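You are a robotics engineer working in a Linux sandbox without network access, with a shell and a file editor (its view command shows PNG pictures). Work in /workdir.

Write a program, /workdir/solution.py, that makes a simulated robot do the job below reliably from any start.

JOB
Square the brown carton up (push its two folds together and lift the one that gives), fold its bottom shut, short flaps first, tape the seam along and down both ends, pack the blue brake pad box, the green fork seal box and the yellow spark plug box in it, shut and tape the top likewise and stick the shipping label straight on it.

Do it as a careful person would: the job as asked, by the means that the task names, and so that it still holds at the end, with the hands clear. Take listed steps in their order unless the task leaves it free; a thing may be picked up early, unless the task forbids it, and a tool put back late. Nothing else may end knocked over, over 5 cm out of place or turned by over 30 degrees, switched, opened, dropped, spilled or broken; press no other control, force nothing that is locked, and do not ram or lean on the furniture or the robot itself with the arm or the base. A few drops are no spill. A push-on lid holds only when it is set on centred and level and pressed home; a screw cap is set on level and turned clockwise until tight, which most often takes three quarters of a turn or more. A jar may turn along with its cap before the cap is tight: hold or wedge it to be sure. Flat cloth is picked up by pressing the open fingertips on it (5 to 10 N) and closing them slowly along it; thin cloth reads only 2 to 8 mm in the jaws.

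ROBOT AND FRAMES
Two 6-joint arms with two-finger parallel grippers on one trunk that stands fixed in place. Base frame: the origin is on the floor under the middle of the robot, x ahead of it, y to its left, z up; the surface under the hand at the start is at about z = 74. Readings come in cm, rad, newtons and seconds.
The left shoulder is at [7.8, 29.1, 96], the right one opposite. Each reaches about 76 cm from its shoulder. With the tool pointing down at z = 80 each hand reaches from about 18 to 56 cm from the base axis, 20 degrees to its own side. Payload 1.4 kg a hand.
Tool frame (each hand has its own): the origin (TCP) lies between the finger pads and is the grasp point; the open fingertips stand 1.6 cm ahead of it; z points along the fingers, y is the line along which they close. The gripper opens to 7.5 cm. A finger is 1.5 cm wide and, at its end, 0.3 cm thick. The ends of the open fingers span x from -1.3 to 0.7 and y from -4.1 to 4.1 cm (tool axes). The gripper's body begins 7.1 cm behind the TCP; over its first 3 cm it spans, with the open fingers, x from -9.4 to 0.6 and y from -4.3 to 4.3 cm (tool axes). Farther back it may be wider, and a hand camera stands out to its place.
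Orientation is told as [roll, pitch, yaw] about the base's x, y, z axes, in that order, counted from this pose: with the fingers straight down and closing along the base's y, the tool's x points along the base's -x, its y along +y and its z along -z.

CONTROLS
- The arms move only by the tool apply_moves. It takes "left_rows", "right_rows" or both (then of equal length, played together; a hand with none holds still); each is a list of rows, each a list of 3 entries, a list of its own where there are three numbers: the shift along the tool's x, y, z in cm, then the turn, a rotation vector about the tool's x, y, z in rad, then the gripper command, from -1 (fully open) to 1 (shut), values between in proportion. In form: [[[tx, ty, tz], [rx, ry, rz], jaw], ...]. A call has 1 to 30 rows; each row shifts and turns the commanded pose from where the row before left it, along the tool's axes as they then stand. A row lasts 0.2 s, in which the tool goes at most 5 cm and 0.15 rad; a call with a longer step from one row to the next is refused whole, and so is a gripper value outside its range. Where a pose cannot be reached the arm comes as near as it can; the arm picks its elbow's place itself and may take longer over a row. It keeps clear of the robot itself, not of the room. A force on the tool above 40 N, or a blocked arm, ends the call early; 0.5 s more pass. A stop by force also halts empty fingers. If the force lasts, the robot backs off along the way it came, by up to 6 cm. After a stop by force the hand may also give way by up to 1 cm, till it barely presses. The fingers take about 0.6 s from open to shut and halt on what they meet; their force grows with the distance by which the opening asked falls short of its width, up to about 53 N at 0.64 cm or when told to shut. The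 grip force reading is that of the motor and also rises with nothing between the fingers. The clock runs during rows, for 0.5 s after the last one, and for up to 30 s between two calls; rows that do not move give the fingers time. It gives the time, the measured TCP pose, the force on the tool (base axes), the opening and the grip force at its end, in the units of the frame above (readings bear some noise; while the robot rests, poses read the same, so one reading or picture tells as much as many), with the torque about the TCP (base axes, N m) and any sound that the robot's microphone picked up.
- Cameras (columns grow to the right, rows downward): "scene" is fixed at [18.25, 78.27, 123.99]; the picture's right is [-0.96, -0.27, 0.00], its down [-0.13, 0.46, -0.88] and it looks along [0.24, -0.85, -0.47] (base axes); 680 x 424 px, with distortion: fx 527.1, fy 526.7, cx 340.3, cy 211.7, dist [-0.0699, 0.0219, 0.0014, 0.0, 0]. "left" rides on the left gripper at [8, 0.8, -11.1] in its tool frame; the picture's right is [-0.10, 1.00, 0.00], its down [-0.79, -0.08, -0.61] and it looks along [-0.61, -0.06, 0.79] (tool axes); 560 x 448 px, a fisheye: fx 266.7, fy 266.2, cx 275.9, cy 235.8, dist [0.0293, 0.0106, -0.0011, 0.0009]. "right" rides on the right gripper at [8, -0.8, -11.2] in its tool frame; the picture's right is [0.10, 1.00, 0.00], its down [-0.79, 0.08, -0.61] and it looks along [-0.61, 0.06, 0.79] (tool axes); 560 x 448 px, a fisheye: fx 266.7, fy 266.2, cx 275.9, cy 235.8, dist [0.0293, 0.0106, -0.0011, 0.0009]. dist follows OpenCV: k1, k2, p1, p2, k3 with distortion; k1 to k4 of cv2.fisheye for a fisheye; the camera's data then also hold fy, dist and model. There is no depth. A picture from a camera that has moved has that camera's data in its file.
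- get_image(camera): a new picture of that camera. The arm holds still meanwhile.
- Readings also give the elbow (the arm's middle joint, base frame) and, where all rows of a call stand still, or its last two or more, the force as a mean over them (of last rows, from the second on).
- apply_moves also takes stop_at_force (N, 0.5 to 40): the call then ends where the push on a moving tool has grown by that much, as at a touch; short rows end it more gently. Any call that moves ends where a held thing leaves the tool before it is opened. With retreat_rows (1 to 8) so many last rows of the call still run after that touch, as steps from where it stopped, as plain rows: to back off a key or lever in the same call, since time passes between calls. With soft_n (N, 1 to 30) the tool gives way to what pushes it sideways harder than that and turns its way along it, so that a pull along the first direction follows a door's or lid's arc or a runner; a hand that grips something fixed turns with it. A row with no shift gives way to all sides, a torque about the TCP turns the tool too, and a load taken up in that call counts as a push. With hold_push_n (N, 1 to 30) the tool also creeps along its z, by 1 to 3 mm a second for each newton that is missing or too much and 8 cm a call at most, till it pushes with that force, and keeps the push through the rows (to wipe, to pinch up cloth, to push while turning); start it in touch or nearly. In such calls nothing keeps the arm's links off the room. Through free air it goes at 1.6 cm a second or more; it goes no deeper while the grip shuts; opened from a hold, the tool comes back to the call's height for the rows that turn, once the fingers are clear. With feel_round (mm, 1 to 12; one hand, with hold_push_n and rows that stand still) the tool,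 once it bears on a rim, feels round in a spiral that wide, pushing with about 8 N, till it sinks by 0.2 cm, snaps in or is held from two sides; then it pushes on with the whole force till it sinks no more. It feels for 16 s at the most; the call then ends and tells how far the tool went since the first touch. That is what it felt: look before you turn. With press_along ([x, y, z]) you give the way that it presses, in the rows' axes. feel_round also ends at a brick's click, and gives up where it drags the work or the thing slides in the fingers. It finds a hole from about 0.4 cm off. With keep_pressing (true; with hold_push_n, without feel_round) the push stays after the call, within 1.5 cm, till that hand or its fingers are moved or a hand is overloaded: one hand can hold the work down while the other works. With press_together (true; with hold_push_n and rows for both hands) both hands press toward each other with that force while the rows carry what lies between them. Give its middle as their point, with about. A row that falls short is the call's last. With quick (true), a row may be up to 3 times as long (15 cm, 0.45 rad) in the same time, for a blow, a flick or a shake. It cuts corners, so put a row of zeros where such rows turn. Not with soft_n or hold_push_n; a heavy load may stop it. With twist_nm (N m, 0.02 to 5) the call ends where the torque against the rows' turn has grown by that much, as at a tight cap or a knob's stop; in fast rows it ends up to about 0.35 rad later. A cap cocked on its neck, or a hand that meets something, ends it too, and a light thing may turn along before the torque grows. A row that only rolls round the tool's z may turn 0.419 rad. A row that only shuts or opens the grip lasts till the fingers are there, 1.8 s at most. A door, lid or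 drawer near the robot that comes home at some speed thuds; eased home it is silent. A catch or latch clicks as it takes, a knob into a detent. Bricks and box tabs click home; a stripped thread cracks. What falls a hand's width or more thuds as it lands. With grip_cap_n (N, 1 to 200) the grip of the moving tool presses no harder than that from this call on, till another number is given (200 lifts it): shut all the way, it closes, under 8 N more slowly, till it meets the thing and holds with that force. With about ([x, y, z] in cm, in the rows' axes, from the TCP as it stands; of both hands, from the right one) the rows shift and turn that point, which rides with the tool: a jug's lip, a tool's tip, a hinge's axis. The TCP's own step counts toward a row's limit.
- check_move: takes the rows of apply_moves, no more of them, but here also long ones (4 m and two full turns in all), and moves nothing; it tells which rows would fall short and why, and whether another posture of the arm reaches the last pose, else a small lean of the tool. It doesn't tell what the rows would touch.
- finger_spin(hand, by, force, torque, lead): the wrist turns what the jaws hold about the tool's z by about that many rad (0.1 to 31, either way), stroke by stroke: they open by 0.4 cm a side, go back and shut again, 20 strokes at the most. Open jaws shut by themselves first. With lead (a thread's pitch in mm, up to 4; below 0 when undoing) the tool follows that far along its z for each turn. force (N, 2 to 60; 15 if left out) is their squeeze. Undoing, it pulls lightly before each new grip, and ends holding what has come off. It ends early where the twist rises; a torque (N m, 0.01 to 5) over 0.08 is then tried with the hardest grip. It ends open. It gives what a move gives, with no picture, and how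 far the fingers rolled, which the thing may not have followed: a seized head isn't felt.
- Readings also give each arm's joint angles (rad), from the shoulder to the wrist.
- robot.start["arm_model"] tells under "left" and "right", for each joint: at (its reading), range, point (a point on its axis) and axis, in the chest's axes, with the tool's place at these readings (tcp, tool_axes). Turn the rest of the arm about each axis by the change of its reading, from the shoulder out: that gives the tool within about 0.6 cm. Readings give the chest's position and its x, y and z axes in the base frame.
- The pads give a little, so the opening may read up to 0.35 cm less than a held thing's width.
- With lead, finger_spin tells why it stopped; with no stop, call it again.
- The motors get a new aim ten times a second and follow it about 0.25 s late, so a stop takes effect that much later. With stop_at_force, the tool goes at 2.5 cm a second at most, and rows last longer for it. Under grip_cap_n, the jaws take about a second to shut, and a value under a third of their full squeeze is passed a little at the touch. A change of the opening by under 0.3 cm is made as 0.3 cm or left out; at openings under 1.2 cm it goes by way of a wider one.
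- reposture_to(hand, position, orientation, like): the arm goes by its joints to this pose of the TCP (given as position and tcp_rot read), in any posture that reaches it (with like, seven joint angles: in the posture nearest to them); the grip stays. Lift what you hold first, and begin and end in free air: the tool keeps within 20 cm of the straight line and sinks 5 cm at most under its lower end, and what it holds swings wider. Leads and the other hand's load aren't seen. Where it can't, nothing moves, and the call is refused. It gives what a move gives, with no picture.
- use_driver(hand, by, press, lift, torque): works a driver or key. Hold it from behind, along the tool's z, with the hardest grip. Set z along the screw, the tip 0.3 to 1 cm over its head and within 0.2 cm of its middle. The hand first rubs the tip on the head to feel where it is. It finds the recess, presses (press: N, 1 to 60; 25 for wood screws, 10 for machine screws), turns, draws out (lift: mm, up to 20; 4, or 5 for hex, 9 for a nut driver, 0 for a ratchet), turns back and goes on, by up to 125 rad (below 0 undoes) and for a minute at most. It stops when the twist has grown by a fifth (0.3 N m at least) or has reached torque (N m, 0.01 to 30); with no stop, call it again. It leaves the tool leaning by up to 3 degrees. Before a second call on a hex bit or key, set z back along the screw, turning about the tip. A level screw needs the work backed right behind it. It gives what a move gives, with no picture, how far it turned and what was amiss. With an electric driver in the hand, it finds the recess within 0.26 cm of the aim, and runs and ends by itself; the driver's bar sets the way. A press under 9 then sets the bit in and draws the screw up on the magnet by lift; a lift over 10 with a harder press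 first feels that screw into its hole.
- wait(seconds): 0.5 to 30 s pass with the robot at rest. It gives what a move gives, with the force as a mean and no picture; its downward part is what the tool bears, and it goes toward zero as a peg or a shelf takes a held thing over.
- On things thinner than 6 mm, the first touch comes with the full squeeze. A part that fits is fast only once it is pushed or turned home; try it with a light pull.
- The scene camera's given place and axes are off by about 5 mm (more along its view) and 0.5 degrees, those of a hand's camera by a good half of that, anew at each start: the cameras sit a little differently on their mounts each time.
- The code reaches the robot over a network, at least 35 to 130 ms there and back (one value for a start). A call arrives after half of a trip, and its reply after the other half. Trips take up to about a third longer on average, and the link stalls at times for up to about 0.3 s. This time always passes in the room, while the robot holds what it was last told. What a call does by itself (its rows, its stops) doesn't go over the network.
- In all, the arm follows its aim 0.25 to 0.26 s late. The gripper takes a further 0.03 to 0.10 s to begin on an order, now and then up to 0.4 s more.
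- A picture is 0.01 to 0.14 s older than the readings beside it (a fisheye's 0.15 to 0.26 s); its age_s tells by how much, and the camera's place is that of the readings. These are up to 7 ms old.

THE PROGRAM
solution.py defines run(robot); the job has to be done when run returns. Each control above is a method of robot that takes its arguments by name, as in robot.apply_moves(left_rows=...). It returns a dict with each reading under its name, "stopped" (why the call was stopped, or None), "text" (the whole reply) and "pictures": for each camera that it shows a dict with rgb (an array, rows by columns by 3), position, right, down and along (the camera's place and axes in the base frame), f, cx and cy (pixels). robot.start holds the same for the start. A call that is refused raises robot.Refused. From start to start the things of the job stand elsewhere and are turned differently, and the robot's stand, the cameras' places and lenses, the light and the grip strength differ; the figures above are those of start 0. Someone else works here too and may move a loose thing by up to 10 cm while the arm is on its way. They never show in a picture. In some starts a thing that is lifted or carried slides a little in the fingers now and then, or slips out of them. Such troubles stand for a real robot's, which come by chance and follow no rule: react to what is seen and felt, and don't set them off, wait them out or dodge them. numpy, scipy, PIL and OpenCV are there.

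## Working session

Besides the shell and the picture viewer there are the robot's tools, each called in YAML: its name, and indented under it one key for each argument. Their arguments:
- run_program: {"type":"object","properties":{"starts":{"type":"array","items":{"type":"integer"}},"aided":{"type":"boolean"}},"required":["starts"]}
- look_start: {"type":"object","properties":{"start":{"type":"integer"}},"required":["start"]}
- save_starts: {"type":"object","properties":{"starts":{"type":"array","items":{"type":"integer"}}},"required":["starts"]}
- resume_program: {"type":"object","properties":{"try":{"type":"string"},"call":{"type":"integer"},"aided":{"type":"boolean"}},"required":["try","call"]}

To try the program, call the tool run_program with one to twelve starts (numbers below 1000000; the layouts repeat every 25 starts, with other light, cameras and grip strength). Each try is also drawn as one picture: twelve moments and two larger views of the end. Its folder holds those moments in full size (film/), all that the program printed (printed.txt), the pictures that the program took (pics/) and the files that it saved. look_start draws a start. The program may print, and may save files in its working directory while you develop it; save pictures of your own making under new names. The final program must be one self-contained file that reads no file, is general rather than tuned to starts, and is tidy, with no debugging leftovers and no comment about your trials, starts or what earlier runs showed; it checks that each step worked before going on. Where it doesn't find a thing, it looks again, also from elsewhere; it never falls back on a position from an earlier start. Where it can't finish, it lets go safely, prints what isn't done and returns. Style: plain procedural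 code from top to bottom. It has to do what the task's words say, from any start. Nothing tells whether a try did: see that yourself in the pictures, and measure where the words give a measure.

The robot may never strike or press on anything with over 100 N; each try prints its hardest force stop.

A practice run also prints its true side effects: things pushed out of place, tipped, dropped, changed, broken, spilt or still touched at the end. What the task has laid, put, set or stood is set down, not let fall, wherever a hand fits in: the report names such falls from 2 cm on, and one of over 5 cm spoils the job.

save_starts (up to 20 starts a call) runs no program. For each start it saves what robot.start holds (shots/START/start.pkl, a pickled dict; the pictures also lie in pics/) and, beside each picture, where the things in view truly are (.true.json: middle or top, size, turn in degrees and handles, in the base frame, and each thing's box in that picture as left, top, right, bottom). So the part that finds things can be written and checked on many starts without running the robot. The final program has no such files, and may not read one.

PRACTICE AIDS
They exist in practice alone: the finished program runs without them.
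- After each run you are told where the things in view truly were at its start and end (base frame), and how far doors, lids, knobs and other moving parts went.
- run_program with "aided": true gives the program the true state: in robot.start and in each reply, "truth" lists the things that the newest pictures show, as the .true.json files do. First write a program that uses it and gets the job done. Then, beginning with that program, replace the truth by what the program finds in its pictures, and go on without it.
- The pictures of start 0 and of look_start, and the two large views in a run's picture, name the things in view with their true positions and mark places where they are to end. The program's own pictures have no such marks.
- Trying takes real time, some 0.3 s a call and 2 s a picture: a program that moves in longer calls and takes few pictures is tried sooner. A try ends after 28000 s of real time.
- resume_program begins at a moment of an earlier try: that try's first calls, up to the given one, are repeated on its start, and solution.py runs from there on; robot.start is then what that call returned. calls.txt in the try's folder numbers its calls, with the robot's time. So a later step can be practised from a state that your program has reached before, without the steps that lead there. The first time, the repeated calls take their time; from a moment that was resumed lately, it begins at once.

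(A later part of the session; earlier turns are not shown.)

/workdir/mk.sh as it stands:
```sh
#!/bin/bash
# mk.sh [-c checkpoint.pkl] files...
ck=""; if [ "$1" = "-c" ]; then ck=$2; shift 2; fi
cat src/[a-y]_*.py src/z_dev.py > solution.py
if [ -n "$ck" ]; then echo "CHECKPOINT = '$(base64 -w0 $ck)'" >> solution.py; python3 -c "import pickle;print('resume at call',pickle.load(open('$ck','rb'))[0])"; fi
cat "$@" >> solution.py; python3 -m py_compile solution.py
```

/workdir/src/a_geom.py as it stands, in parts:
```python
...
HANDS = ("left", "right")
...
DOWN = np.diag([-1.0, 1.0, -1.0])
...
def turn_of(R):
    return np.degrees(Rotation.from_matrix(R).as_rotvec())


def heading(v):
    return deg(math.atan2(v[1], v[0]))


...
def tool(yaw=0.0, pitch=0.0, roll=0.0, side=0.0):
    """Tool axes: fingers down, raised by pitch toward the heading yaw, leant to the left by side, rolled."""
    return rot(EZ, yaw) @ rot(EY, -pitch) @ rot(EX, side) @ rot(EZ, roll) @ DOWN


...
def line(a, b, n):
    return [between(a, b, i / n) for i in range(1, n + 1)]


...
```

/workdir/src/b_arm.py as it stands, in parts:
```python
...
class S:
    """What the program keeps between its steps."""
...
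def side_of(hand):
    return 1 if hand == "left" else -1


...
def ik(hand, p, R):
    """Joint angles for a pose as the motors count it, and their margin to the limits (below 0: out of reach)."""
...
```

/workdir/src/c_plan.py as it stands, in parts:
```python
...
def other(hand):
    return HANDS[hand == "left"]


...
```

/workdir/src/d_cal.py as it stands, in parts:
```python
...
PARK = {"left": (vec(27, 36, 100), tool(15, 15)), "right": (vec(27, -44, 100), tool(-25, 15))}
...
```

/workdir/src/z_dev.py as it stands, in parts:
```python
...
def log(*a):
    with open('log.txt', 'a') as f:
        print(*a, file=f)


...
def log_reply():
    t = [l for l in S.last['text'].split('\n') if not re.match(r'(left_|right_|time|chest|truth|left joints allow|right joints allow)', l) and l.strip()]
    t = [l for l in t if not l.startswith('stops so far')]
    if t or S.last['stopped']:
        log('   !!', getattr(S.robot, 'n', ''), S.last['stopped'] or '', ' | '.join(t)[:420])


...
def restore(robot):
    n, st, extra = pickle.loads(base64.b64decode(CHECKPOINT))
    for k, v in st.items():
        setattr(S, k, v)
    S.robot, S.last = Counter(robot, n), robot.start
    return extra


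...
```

View /workdir/v/a.png

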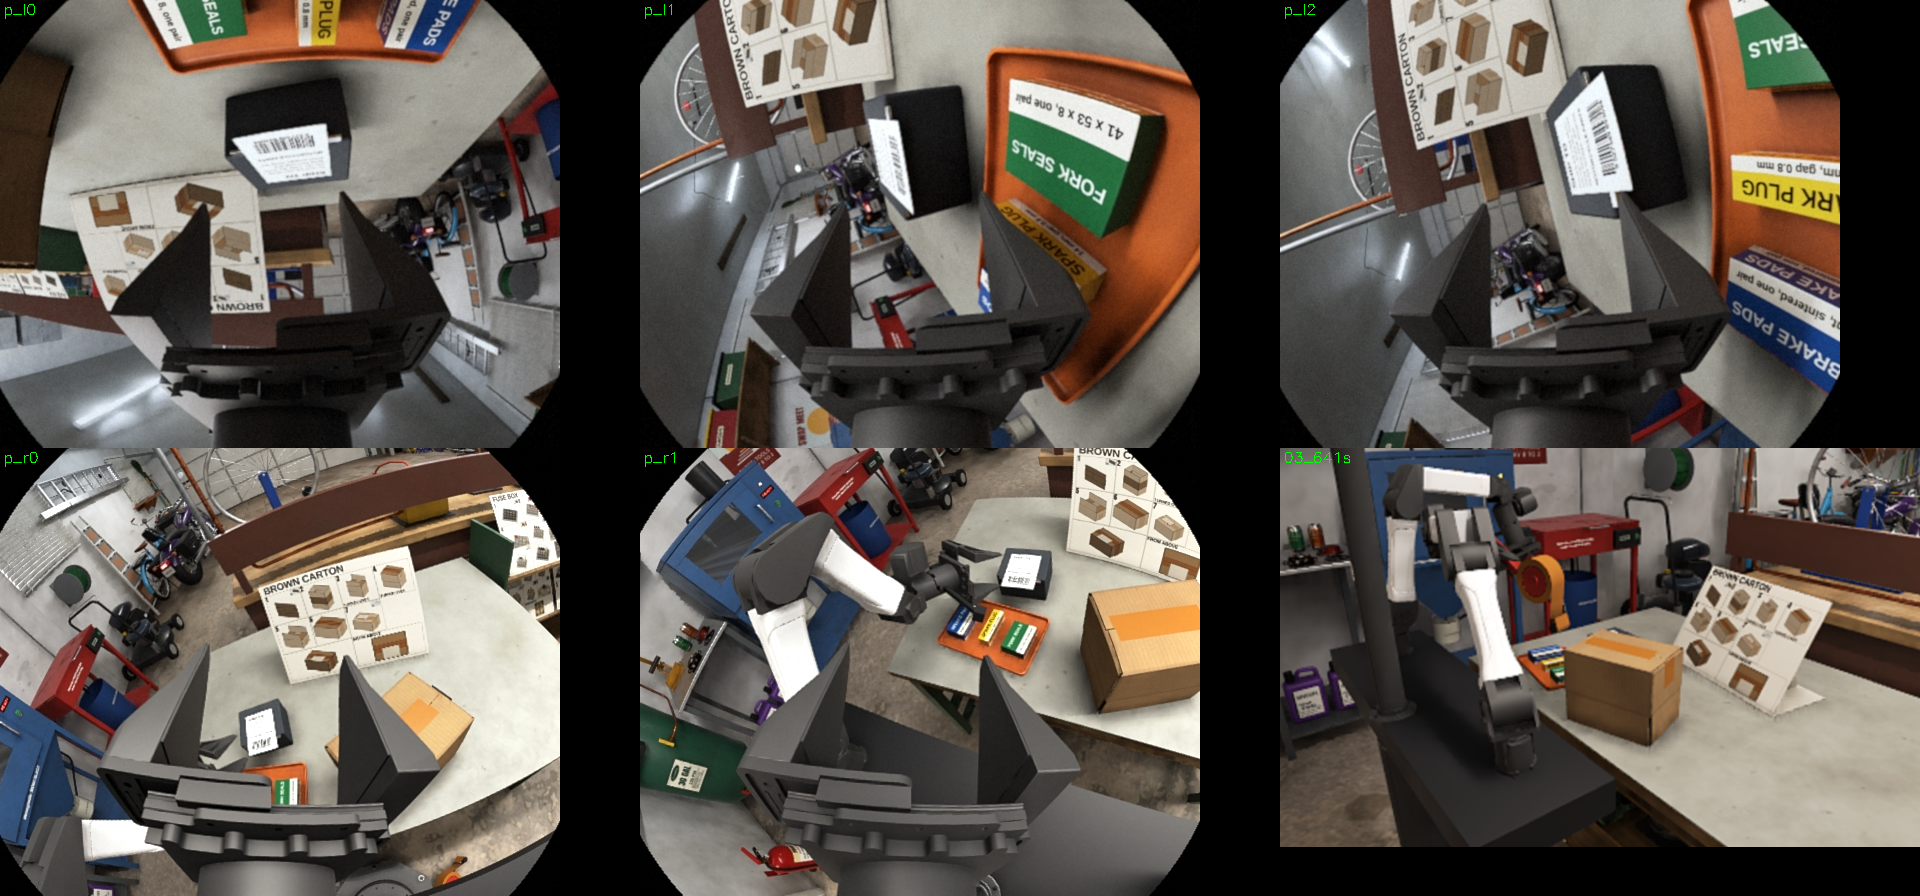

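```bash
cd /workdir; cp runs/061_start1/ck_lab0.pkl .; cat > dev/e28.py <<'E'

def run(robot):
    restore(robot)
    r = S.robot
    for h in HANDS:
        p = r.start[h + '_position']; o = r.start[h + '_tcp_rot']
        try:
            S.last = r.reposture_to(hand=h, position=list(p), orientation=list(o)); log(h, p, o, S.last[h + '_position'], S.last[h + '_tcp_rot']); log_reply()
        except r.Refused as e:
            log('refused', e)
    cmd = {}
    for h in HANDS:
        p, R = PARK[h]; o = Rotation.from_matrix(R @ DOWN).as_euler('xyz')
        S.last = r.reposture_to(hand=h, position=p.tolist(), orientation=o.tolist()); log(h, p, o, S.last[h + '_position'], S.last[h + '_tcp_rot'], S.last['time']); log_reply()
        cmd[h] = (p, R)
    rng = np.random.default_rng(1); out = []
    def row(a, b):
        return [(a[1].T @ (b[0] - a[0])).tolist(), np.radians(turn_of(a[1].T @ b[1])).tolist(), -1]
    def pick(h, lo, hi):
        while True:
            p = rng.uniform(lo, hi); yaw = heading(p - (6, 30 * side_of(h), 0))
            g = p, tool(yaw, rng.uniform(0, 95), rng.uniform(-70, 70), rng.uniform(-45, 45))
            if ik(h, *g)[1] > 0.2: return g
    for k in range(220):
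        mover = HANDS[k % 2]; still = other(mover)
        if k < 170:
            a = pick(still, (25, -25, 85), (50, 25, 110)); b = pick(mover, a[0] + (-15, -8, -8), a[0] + (8, 8, 12)) if abs(a[0][1] - 30 * side_of(mover)) < 45 else None
            if b is None: continue
        else:
            a = cmd[still]; b = pick(mover, (5, -45 if mover == 'right' else -10, 84), (25, 10 if mover == 'right' else 45, 115))
        path = line(cmd[mover], b, 24)
        rows = {still: [row(cmd[still], a)] + [row(a, a)] * 24, mover: [row(a, a)] + [row(x, y) for x, y in zip([cmd[mover]] + path, path)]}
        try:
            t = r.check_move(**{h + '_rows': v for h, v in rows.items()})['text']
        except r.Refused as e:
            t = 'refused ' + str(e)
        out.append((mover, a, path, t))
    pickle.dump(out, open('probe.pkl', 'wb'))
E
./mk.sh -c ck_lab0.pkl dev/f.py dev/g.py dev/h.py dev/e28.py; grep -n "PARK" src/d_cal.py | head -3
```

```text
resume at call 289
5:PARK = {"left": (vec(27, 36, 100), tool(15, 15)), "right": (vec(27, -44, 100), tool(-25, 15))}
71:        swing(**PARK)
82:            swing(**{hand: PARK[hand]})
```

resume_program:
  try: "061_start1"
  call: 289
  aided: false

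```text
start 1: the program ran to its end; ended at 666 s after 188 calls; force stops 0; side effects: pc gun on the floor; picture: runs/062_start1/film.png
truly, at the start (base frame, cm): brown carton middle [48.0, -12.0, 74.2], turned -90.0 degrees; blue brake pad box middle [46.6, 25.2, 75.8], turned -9.0 degrees; brown carton inside top [43.5, -12.0, 81.8], turned -90.0 degrees; green fork seal box middle [43.9, 10.5, 75.7], turned -10.0 degrees; yellow spark plug box middle [45.8, 17.7, 75.7], turned -8.0 degrees; shipping label middle [59.9, 13.0, 81.5], turned -90.0 degrees; brown carton left bottom flap middle [39.5, -8.5, 74.8], turned to 0.0 degrees (shut 90.0, open 0.0); brown carton front bottom flap middle [39.1, -12.0, 74.2], turned to 0.0 degrees (shut 90.0, open 0.0); brown carton left wall middle [48.0, -8.5, 74.8], turned to 2.0 degrees (shut 90.0, open 0.0); brown carton back bottom flap middle [39.1, -27.0, 75.1], turned to 0.0 degrees (shut 90.0, open 0.0); brown carton right bottom flap middle [39.5, -30.5, 74.4], turned to -0.0 degrees (shut 90.0, open 0.0); brown carton back wall middle [48.0, -27.0, 75.1], turned to 178.0 degrees (shut 90.0, open 0.0); brown carton left top flap middle [56.5, -8.5, 74.8], turned to 0.0 degrees (shut 90.0, open 0.0); brown carton front top flap middle [56.9, -12.0, 74.2], turned to 0.0 degrees (shut 90.0, open 0.0); brown carton right wall middle [48.0, -30.5, 74.4], turned to 2.0 degrees (shut 90.0, open 0.0); brown carton back top flap middle [56.9, -27.0, 75.1], turned to 0.0 degrees (shut 90.0, open 0.0)
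truly, at the end (base frame, cm): brown carton middle [36.4, -19.6, 86.6], turned -66.0 degrees; blue brake pad box middle [46.6, 25.2, 75.8], turned -9.0 degrees; brown carton inside top [43.4, -16.5, 91.1], turned -66.0 degrees; green fork seal box middle [43.9, 10.5, 75.7], turned -10.0 degrees; yellow spark plug box middle [45.8, 17.7, 75.7], turned -8.0 degrees; shipping label middle [59.9, 13.0, 81.5], turned -90.0 degrees; brown carton right bottom flap middle [46.3, -23.1, 91.0], turned to 94.8 degrees (shut 90.0, open 0.0); brown carton front bottom flap middle [39.9, -18.0, 91.7], turned to 90.5 degrees (shut 90.0, open 0.0); brown carton right wall middle [47.9, -26.6, 86.6], turned to 91.2 degrees (shut 90.0, open 0.0); brown carton front top flap middle [36.5, -19.6, 77.8], turned to 0.9 degrees (shut 90.0, open 0.0); brown carton right top flap middle [47.9, -26.6, 78.2], turned to -0.0 degrees (shut 90.0, open 0.0); orange spares tray middle [45.4, 17.8, 74.7], turned -99.0 degrees; brown carton back bottom flap middle [46.9, -14.6, 91.7], turned to 90.4 degrees (shut 90.0, open 0.0); brown carton left bottom flap middle [40.5, -9.6, 91.2], turned to 92.4 degrees (shut 90.0, open 0.0); brown carton back wall middle [50.4, -13.1, 86.6], turned to 88.8 degrees (shut 90.0, open 0.0); brown carton left wall middle [38.9, -6.1, 86.6], turned to 91.2 degrees (shut 90.0, open 0.0)
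truly, parts that move: brown carton left bottom flap turns from 90 (shut) to 0 (open) degrees: 0 at the start, 0 to 92.4 on the way, 92.4 at the end; brown carton front bottom flap turns from 90 (shut) to 0 (open) degrees: 0 at the start, 0 to 90.5 on the way, 90.5 at the end; brown carton left wall turns from 90 (shut) to 0 (open) degrees: 2 at the start, 2 to 91.2 on the way, 91.2 at the end; brown carton back bottom flap turns from 90 (shut) to 0 (open) degrees: 0 at the start, 0 to 90.4 on the way, 90.4 at the end; brown carton right bottom flap turns from 90 (shut) to 0 (open) degrees: -0 at the start, -0 to 94.8 on the way, 94.8 at the end; brown carton back wall turns from 90 (shut) to 0 (open) degrees: 178 at the start, 88.8 to 178 on the way, 88.8 at the end; brown carton left top flap turns from 90 (shut) to 0 (open) degrees: 0 at the start, 0 to 1.5 on the way, 1.5 at the end; brown carton front top flap turns from 90 (shut) to 0 (open) degrees: 0 at the start, 0 to 0.9 on the way, 0.9 at the end
```

```bash
cd /workdir; ls; ls runs | tail -5; cat runs/062_start1/log.txt | head -80; cat dev/e28.py
```

```text
L.py
__pycache__
ba.py
ba2.py
ck_a70_1.pkl
ck_a90_1.pkl
ck_cal_1.pkl
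ck_creased.pkl
ck_down.pkl
ck_end.pkl
ck_gun_1.pkl
ck_half.pkl
ck_lab0.pkl
ck_long.pkl
ck_short1.pkl
ck_short2.pkl
ck_short3.pkl
ck_short4.pkl
ck_shut.pkl
ck_sq_1.pkl
ck_stand_1.pkl
ck_tape_1.pkl
ck_wall.pkl
ck_wall_1.pkl
crop.py
cs.py
dev
dry.py
em.py
em2.py
em3.py
em4.py
fast.py
g1.py
last.sh
lay.py
mk.sh
mont.py
ov.py
ov2.py
pics
plot.py
pnp.py
r1.py
r2.py
r3.py
r4.py
r5.py
r6.py
r7.py
r8.py
r9.py
runs
shots
solution.py
src
start0
t1.py
t2.py
t3.py
t4.py
t5.py
t6.py
t7.py
t8.py
t_cal.py
v
058_start1
059_start1
060_start1
061_start1
062_start1
left [41.06, 31.37, 99.81] [0.014, -0.323, -0.346] [41.08, 31.33, 99.79] [0.012, -0.323, -0.347]
right [35.09, -6.43, 125.62] [-1.139, 0.956, 1.89] [35.06, -6.41, 125.61] [-1.14, 0.956, 1.888]
left [ 27.  36. 100.] [-0.   -0.26  0.26] [27.44, 36.03, 100.49] [0.0, -0.285, 0.225] 653.5
right [ 27. -44. 100.] [ 0.   -0.26 -0.44] [27.22, -44.92, 99.99] [-0.045, -0.266, -0.394] 655.4

def run(robot):
    restore(robot)
    r = S.robot
    for h in HANDS:
        p = r.start[h + '_position']; o = r.start[h + '_tcp_rot']
        try:
            S.last = r.reposture_to(hand=h, position=list(p), orientation=list(o)); log(h, p, o, S.last[h + '_position'], S.last[h + '_tcp_rot']); log_reply()
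        except r.Refused as e:
            log('refused', e)
    cmd = {}
    for h in HANDS:
        p, R = PARK[h]; o = Rotation.from_matrix(R @ DOWN).as_euler('xyz')
        S.last = r.reposture_to(hand=h, position=p.tolist(), orientation=o.tolist()); log(h, p, o, S.last[h + '_position'], S.last[h + '_tcp_rot'], S.last['time']); log_reply()
        cmd[h] = (p, R)
    rng = np.random.default_rng(1); out = []
    def row(a, b):
        return [(a[1].T @ (b[0] - a[0])).tolist(), np.radians(turn_of(a[1].T @ b[1])).tolist(), -1]
    def pick(h, lo, hi):
        while True:
            p = rng.uniform(lo, hi); yaw = heading(p - (6, 30 * side_of(h), 0))
            g = p, tool(yaw, rng.uniform(0, 95), rng.uniform(-70, 70), rng.uniform(-45, 45))
            if ik(h, *g)[1] > 0.2: return g
    for k in range(220):
        mover = HANDS[k % 2]; still = other(mover)
        if k < 170:
            a = pick(still, (25, -25, 85), (50, 25, 110)); b = pick(mover, a[0] + (-15, -8, -8), a[0] + (8, 8, 12)) if abs(a[0][1] - 30 * side_of(mover)) < 45 else None
            if b is None: continue
        else:
            a = cmd[still]; b = pick(mover, (5, -45 if mover == 'right' else -10, 84), (25, 10 if mover == 'right' else 45, 115))
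        path = line(cmd[mover], b, 24)
        rows = {still: [row(cmd[still], a)] + [row(a, a)] * 24, mover: [row(a, a)] + [row(x, y) for x, y in zip([cmd[mover]] + path, path)]}
        try:
            t = r.check_move(**{h + '_rows': v for h, v in rows.items()})['text']
        except r.Refused as e:
            t = 'refused ' + str(e)
        out.append((mover, a, path, t))
    pickle.dump(out, open('probe.pkl', 'wb'))
```

```bash
cd /workdir; cat src/a_geom.py src/b_arm.py
```

```text
import functools
import itertools
import math
import re

import cv2
import numpy as np
from scipy.spatial.distance import cdist
from scipy.spatial.transform import Rotation

HANDS = ("left", "right")
EX, EY, EZ = np.eye(3)
DOWN = np.diag([-1.0, 1.0, -1.0])
rad, deg, norm = math.radians, math.degrees, np.linalg.norm


class Trouble(Exception):
    """A step cannot be done."""


# ---------------------------------------------------------------- geometry
# Lengths are in cm, angles in degrees (joints: radians). A pose is (point, axes);
# a block is (middle, axes, half sizes).

def vec(*a):
    return np.array(a, float)


def unit(v):
    return np.asarray(v, float) / norm(v, axis=-1, keepdims=True)


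def sin(degrees):
    return math.sin(rad(degrees))


def cos(degrees):
    return math.cos(rad(degrees))


def turn(w):
    """Rotation by a rotation vector in degrees."""
    return cv2.Rodrigues(np.radians(np.asarray(w, float)))[0]


def rot(axis, degrees):
    return turn(unit(axis) * degrees)


def turn_of(R):
    return np.degrees(Rotation.from_matrix(R).as_rotvec())


def heading(v):
    return deg(math.atan2(v[1], v[0]))


def wrap(angle, period=360.0):
    return (angle + period / 2) % period - period / 2


def tool(yaw=0.0, pitch=0.0, roll=0.0, side=0.0):
    """Tool axes: fingers down, raised by pitch toward the heading yaw, leant to the left by side, rolled."""
    return rot(EZ, yaw) @ rot(EY, -pitch) @ rot(EX, side) @ rot(EZ, roll) @ DOWN


def at(place, R, point):
    """The pose that puts a point, given in the tool's axes, at a place."""
    return np.asarray(place, float) - R @ np.asarray(point, float), R


def between(a, b, t):
    return a[0] + (b[0] - a[0]) * t, a[1] @ turn(turn_of(a[1].T @ b[1]) * t)


def line(a, b, n):
    return [between(a, b, i / n) for i in range(1, n + 1)]


def steps(a, b, cm, degrees):
    return max(1, math.ceil(max(norm(b[0] - a[0]) / cm, norm(turn_of(a[1].T @ b[1])) / degrees)))


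def depth(origin, dirs, blocks):
    """Distance along each ray to the nearest block (inf where there is none)."""
    best = np.full(len(dirs), np.inf)
    for c, A, s in blocks:
        o, d = (origin - c) @ A, dirs @ A + 1e-12
        t0, t1 = (-s - o) / d, (s - o) / d
        near, far = np.minimum(t0, t1).max(1), np.maximum(t0, t1).min(1)
        best = np.where((near < far) & (near > 0), np.minimum(best, near), best)
    return best


def clearance(points, blocks):
    """Distance from each point to the nearest block (below 0: inside)."""
    c, A, s = (np.array(part) for part in zip(*blocks))
    d = np.abs((points - c[:, None]) @ A) - s[:, None]
    return (np.sqrt((np.maximum(d, 0) ** 2).sum(2)) + np.minimum(d.max(2), 0)).min(0)


def within(frame, *point):
    return frame[0] + frame[1] @ vec(*point)


def shifted(goal, by):
    return goal[0] + by, goal[1]


def block(x, y, z):
    """The upright block between these bounds."""
    bounds = np.array([x, y, z], float)
    return bounds.mean(1), np.eye(3), (bounds[:, 1] - bounds[:, 0]) / 2


# ---------------------------------------------------------------- the arms

LIMITS = np.array([[-2.583, 3.019], [-1.536, 2.059], [0.035, 3.054], [-1.536, 1.536], [0.035, 3.107], [-2.059, 2.059]])
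UPPER, FORE, CRANK = 26.4, math.hypot(24.5, 6.0), math.atan2(6.0, 24.5)
STIFFNESS = vec(80, 80, 80, 10, 10, 10)                     # of the motors, N m per rad
FLEX = np.radians([0.05, 0.045, 0.08, 0.32, 0.6, 0.5])      # behind the motors, rad per N m
BACKLASH = np.radians([0.16, 0.08, 0.04, 0.03, 0.08, 0.09])
SAG = np.radians([0, -0.1, -0.2, 0, 0, 0])
TIP = vec(-0.2, 0, 1.6)
OPEN = 7.5


class S:
    """What the program keeps between its steps."""
    robot = last = None
    cal = {}    # per camera: errors of the arm's base (6), its joints (6) and the camera's mount (6)
    cmd = {}    # pose last commanded, as the motors count it
    aim = {}    # true pose last wanted
    lag = {}    # side of each joint's friction band, -1 to 1
    trim = {}   # joint offsets that make up for what is left of the sag
    push = {}   # force that the hand is to exert, and where (tool axes)
    load = {}   # weight that the hand carries, and where (tool axes)
    gap = {}    # opening last asked for
    held = {}   # points of what the hand carries (tool axes)
    room = {}   # blocks of each thing to keep clear of
    white = {}  # tint of the bench in each camera


def side_of(hand):
    return 1 if hand == "left" else -1


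def fk(hand, q):
    """Tool pose as the motors count it, and the six joints' points and axes."""
    s = side_of(hand)
    p, R, points, axes = vec(6, 30 * s, 96), np.eye(3), [], []
    for axis, angle, link in zip((-s * EZ, EY, EY, EY, s * EX, s * EZ), np.degrees(q) - (0, 0, 90, 90, 90, 0),
                                 ((2, 0, 0), (0, 0, UPPER), (24.5, 0, 6), (0, 0, -7.4), (0, 0, 0), (-4.4, 0, -16.63))):
        points.append(p)
        axes.append(R @ axis)
        R = R @ turn(axis * angle)
        p = p + R @ link
    return p, R @ DOWN, np.array(points), np.array(axes)


def ik(hand, p, R):
    """Joint angles for a pose as the motors count it, and their margin to the limits (below 0: out of reach)."""
    s = side_of(hand)
    w = p - R @ vec(4.4, 0, 16.63) - vec(6, 30 * s, 96)
    yaw = math.atan2(w[1], w[0])
    M = rot(EZ, -deg(yaw)) @ R @ DOWN
    pitch, side, roll = math.atan2(M[0, 2], M[2, 2]), -math.asin(np.clip(M[1, 2], -1, 1)), math.atan2(M[1, 0], M[1, 1])
    r, h = math.hypot(w[0], w[1]) - 2 + 7.4 * math.sin(pitch), w[2] + 7.4 * math.cos(pitch)
    d = math.hypot(r, h)
    bend = math.acos(np.clip((d * d - UPPER**2 - FORE**2) / (2 * UPPER * FORE), -1, 1))
    lift = math.atan2(r, h) - math.atan2(FORE * math.sin(bend), UPPER + FORE * math.cos(bend))
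    q = vec(-s * yaw, lift, bend + CRANK, pitch - lift - bend - CRANK + math.pi, math.pi / 2 + s * side, s * roll)
    return q, min(np.min(q - LIMITS[:, 0]), np.min(LIMITS[:, 1] - q), (UPPER + FORE - d) / 10)


def torques(hand, q, force, point):
    """Joint torques (N m) of a force at a point of the tool."""
    p, R, points, axes = fk(hand, q)
    return (np.cross(p + R @ point - points, force) * axes).sum(1) / 100


def weight(hand, q):
    """Joint torques (N m) of the arm's own weight."""
    p, R, points, axes = fk(hand, q)
    masses = [(1.47, points[1:3].mean(0), 2), (0.98, points[2:4].mean(0), 3), (0.47, points[3], 3),
              (0.4, points[4], 4), (0.8, p + R @ vec(-3, 0, -9), 6)]
    return sum((np.cross(c - points, -0.0981 * m * EZ) * axes).sum(1) * (np.arange(6) < n) for m, c, n in masses)


def friction(q):
    """How far each joint trails its aim; it grows with the weight that the joint bears."""
    fore, hand = math.sin(q[1] + q[2] - CRANK), math.sin(q[1] + q[2] + q[3] - math.pi)
    return np.radians([0.38, 0.3 + 0.11 * abs(6.2 * math.sin(q[1]) + 5.2 * fore - 1.1 * hand), 0.8, 0.6 + 0.5 * abs(hand), 0.75, 0.65])


def effort(hand, q, push=None):
    """Joint torques that the hand's push and its load call for."""
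    force, point = S.push[hand] if push is None else push
    return torques(hand, q, force, point) + torques(hand, q, S.load[hand][0] * EZ, S.load[hand][1])


def bent(hand, q):
    """Motor angles plus the give of the parts behind the motors."""
    return q + FLEX * (weight(hand, q) - effort(hand, q)) - BACKLASH * S.lag[hand]


def calibrated(hand, q, cal):
    """True tool pose for joint angles q."""
    p, R = fk(hand, q + np.radians(cal[6:12]))[:2]
    base, tilt = vec(6, 30 * side_of(hand), 96), turn(cal[3:6])
    return base + cal[:3] + tilt @ (p - base), tilt @ R


def solve(hand, goal):
    """Joint angles for a true tool pose, and their margin to the limits."""
    cal = S.cal[hand]
    base, tilt = vec(6, 30 * side_of(hand), 96), turn(cal[3:6])
    q, margin = ik(hand, base + tilt.T @ (goal[0] - cal[:3] - base), tilt.T @ goal[1])
    q = q - np.radians(cal[6:12])
    return q, min(margin, np.min(q - LIMITS[:, 0]), np.min(LIMITS[:, 1] - q))


def reading(hand, reply=None):
    reply = reply or S.last
    return np.array(reply[hand + "_position"], float), Rotation.from_euler("xyz", reply[hand + "_tcp_rot"]).as_matrix() @ DOWN


def joints(hand):
    return bent(hand, ik(hand, *reading(hand))[0])


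def pose(hand):
    return calibrated(hand, joints(hand), S.cal[hand])


def where(hand, point=TIP):
    p, R = pose(hand)
    return p + R @ point


def opening(hand):
    return S.last[hand + "_finger_gap"]


def hand_parts(goal, gap):
    """The hand as convex sets of points: two fingers, the body, the wrist and the camera."""
    def cuts(*rows):
        return np.array([(x, y, z) for z, xs, ys in rows for x in xs for y in ys], float)
    g, w = gap / 2, 5.9 - 0.15 * gap
    finger = cuts((1.6, (-1.0, 0.6), (g, g + 0.3)), (-1, (-2.6, 0.7), (g, g + 0.75)), (-6.6, (-8.0, 0.7), (g, g + 2.6)))
    parts = [finger, finger * (1, -1, 1), cuts((-7.1, (-9.4, 0.6), (-w, w)), (-10.1, (-9.4, 0.6), (-w, w))),
             cuts((-10, (-7.4, -1.4), (-3, 3)), (-19.5, (-7.4, -1.4), (-3, 3))),
             cuts((-9.8, (7.3, 10.5), (-2.3, 2.3)), (-13.5, (-1.4, 10.5), (-2.3, 2.3)))]
    return [goal[0] + part @ goal[1].T for part in parts]


def skeleton(hand, q):
    """The arm as a line through its shoulder, elbow, crank and two wrist joints to the wrist's motor."""
    points, axes = fk(hand, q)[2:]
    crank = points[2] + rot(axes[2], deg(CRANK) - 90) @ (points[3] - points[2]) * 6 / FORE
    return np.array([*points[1:3], crank, *points[3:5], points[4] + 7 * side_of(hand) * axes[4] + 0.2 * (points[3] - points[4])])


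def arm_parts(hand):
    """The arm's links as convex sets of points."""
    points = skeleton(hand, joints(hand) + np.radians(S.cal[hand][6:12])) + S.cal[hand][:3]
    ball = 4.6 * np.vstack([np.eye(3), -np.eye(3), unit(np.array(np.meshgrid(*[(-1, 1)] * 3)).reshape(3, -1).T)])
    return [np.vstack([a + ball, b + ball]) for a, b in zip(points, points[1:])]


# ---------------------------------------------------------------- moving

def resync(hand):
    """Take the measured pose as the commanded one, as the robot does when it is blocked."""
    S.lag[hand], S.trim[hand], S.push[hand] = np.zeros(6), np.zeros(6), (np.zeros(3), TIP)
    S.cmd[hand], S.aim[hand] = reading(hand), pose(hand)


def begin(robot):
    S.robot, S.last = robot, robot.start
    S.cal["scene"] = np.zeros(18)
    for hand in HANDS:
        S.cal[hand] = np.r_[0, 0, 0, 0, -1.0, np.zeros(13)]
        S.load[hand], S.held[hand], S.gap[hand] = (0.0, TIP), np.zeros((0, 3)), min(OPEN, opening(hand))
        resync(hand)


def commands(hand, path, push):
    """Commanded poses for a path of true ones: each joint is aimed past its friction, sag and load."""
    before, (f0, point) = solve(hand, S.aim[hand])[0], S.push[hand]
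    f1 = f0 if push is None else np.asarray(push, float)
    solved = [solve(hand, goal) for goal in path]
    if min(margin for _, margin in solved) < 0.005:
        log("REACH", hand, min(zip(solved, path), key=lambda s: s[0][1]))
        raise Trouble(f"a place is out of the {hand} hand's reach")
    out = []
    for i, (q, _) in enumerate(solved):
        S.push[hand] = (f0 + (f1 - f0) * (i + 1) / len(path), point)
        S.lag[hand] = np.clip(S.lag[hand] + (q - before) / rad(0.25), -1, 1)
        S.trim[hand] = S.trim[hand] * np.exp(-np.abs(q - before) / rad(8))
        before = q
        c = 2 * q - bent(hand, q) + S.lag[hand] * friction(q) + SAG + S.trim[hand] + effort(hand, q) / STIFFNESS
        c = np.clip(c, LIMITS[:, 0] + 0.01, LIMITS[:, 1] - 0.01)
        c[2] = max(c[2], CRANK + 0.12)
        out.append(fk(hand, c)[:2])
    S.aim[hand] = path[-1]
    return out


def play(paths, push=None, gap=None, **options):
    """Run a path of true poses for one hand or both, going over to the given pushes and openings. False if stopped."""
    push, gap = push or {}, gap or {}
    n = max(len(path) for path in paths.values())
    aims = {h: (path + [path[-1]] * n)[:n] for h, path in paths.items()}
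    gaps = {h: np.linspace(S.gap[h], gap.get(h, S.gap[h]), n + 1)[1:] for h in paths}
    track = {h: [(S.cmd[h], S.aim[h])] for h in paths}
    cmds = {h: commands(h, aims[h], push.get(h)) for h in paths}
    S.gap.update(gap)
    rows = {h: [] for h in paths}
    for i in range(n):
        k = max(steps(S.cmd[h], cmds[h][i], 4.85, 8.3) for h in paths)
        for h in paths:
            for q, Q in line(S.cmd[h], cmds[h][i], k):
                p, R = S.cmd[h]
                t, w = (R.T @ (q - p)).round(2), np.radians(turn_of(R.T @ Q)).round(3)
                t, w = t * (norm(t) > 0.045), w * (norm(w) > 0.0025)
                rows[h].append([t.tolist(), w.tolist(), float(1 - 2 * gaps[h][i] / OPEN)])
                S.cmd[h] = (p + R @ t, R @ turn(np.degrees(w)))
                track[h].append((S.cmd[h], aims[h][i]))
    for k in range(0, len(rows[h]), 30):
        S.last = S.robot.apply_moves(**{h + "_rows": r[k:k + 30] for h, r in rows.items()}, **options)
        log_reply()
        if S.last["stopped"]:
            found = re.search(r"row (\d+)", S.last["stopped"])
            end = k + (int(found.group(1)) if found else 30)
            for h in paths:
                if "measured one" in S.last["stopped"]:
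                    resync(h)
                else:
                    S.cmd[h], S.aim[h] = min(track[h][k:end + 1], key=lambda t: norm(t[0][0] - reading(h)[0]))
            return False
    return True


def move(v=4.0, n=1, push=None, gap=None, options=None, **goals):
    """Go in a straight line, at v cm a row and in at least n rows."""
    n = max(n, *(steps(S.aim[h], goal, v, min(6.5, 2 + 2 * v)) for h, goal in goals.items()))
    return play({h: line(S.aim[h], goal, n) for h, goal in goals.items()}, push, gap, **(options or {}))


def swing(gap=None, **goals):
    """Go through free air by the joints."""
    ends = {h: (solve(h, S.aim[h])[0], solve(h, goal)[0]) for h, goal in goals.items()}
    n = max(int(np.abs(b - a).max() / 0.085) + 2 for a, b in ends.values())
    return play({h: [calibrated(h, a + (b - a) * i / n, S.cal[h]) for i in range(1, n)] + [goals[h]] * 2
                 for h, (a, b) in ends.items()}, gap=gap)


def stay(*hands, n=3, push=None, gap=None, **options):
    return play({h: [S.aim[h]] * n for h in hands}, push, gap, **options)


def settle(*hands, tol=0.15, rounds=3):
    """Trim away what the hands have fallen short of their aims."""
    for _ in range(rounds):
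        todo = [h for h in hands if norm(pose(h)[0] - S.aim[h][0]) > tol or norm(turn_of(pose(h)[1].T @ S.aim[h][1])) > 6 * tol]
        if not todo:
            return
        for h in todo:
            short = solve(h, S.aim[h])[0] - joints(h)
            off = np.abs(short) > np.radians([0.12, 0.12, 0.15, 0.25, 0.25, 0.5])
            S.trim[h] = np.where(off & (S.lag[h] * np.sign(short) > 0.9), S.trim[h] + 0.8 * short, S.trim[h])
            S.lag[h] = np.where(off, np.sign(short), S.lag[h])
        stay(*todo, n=2)
```

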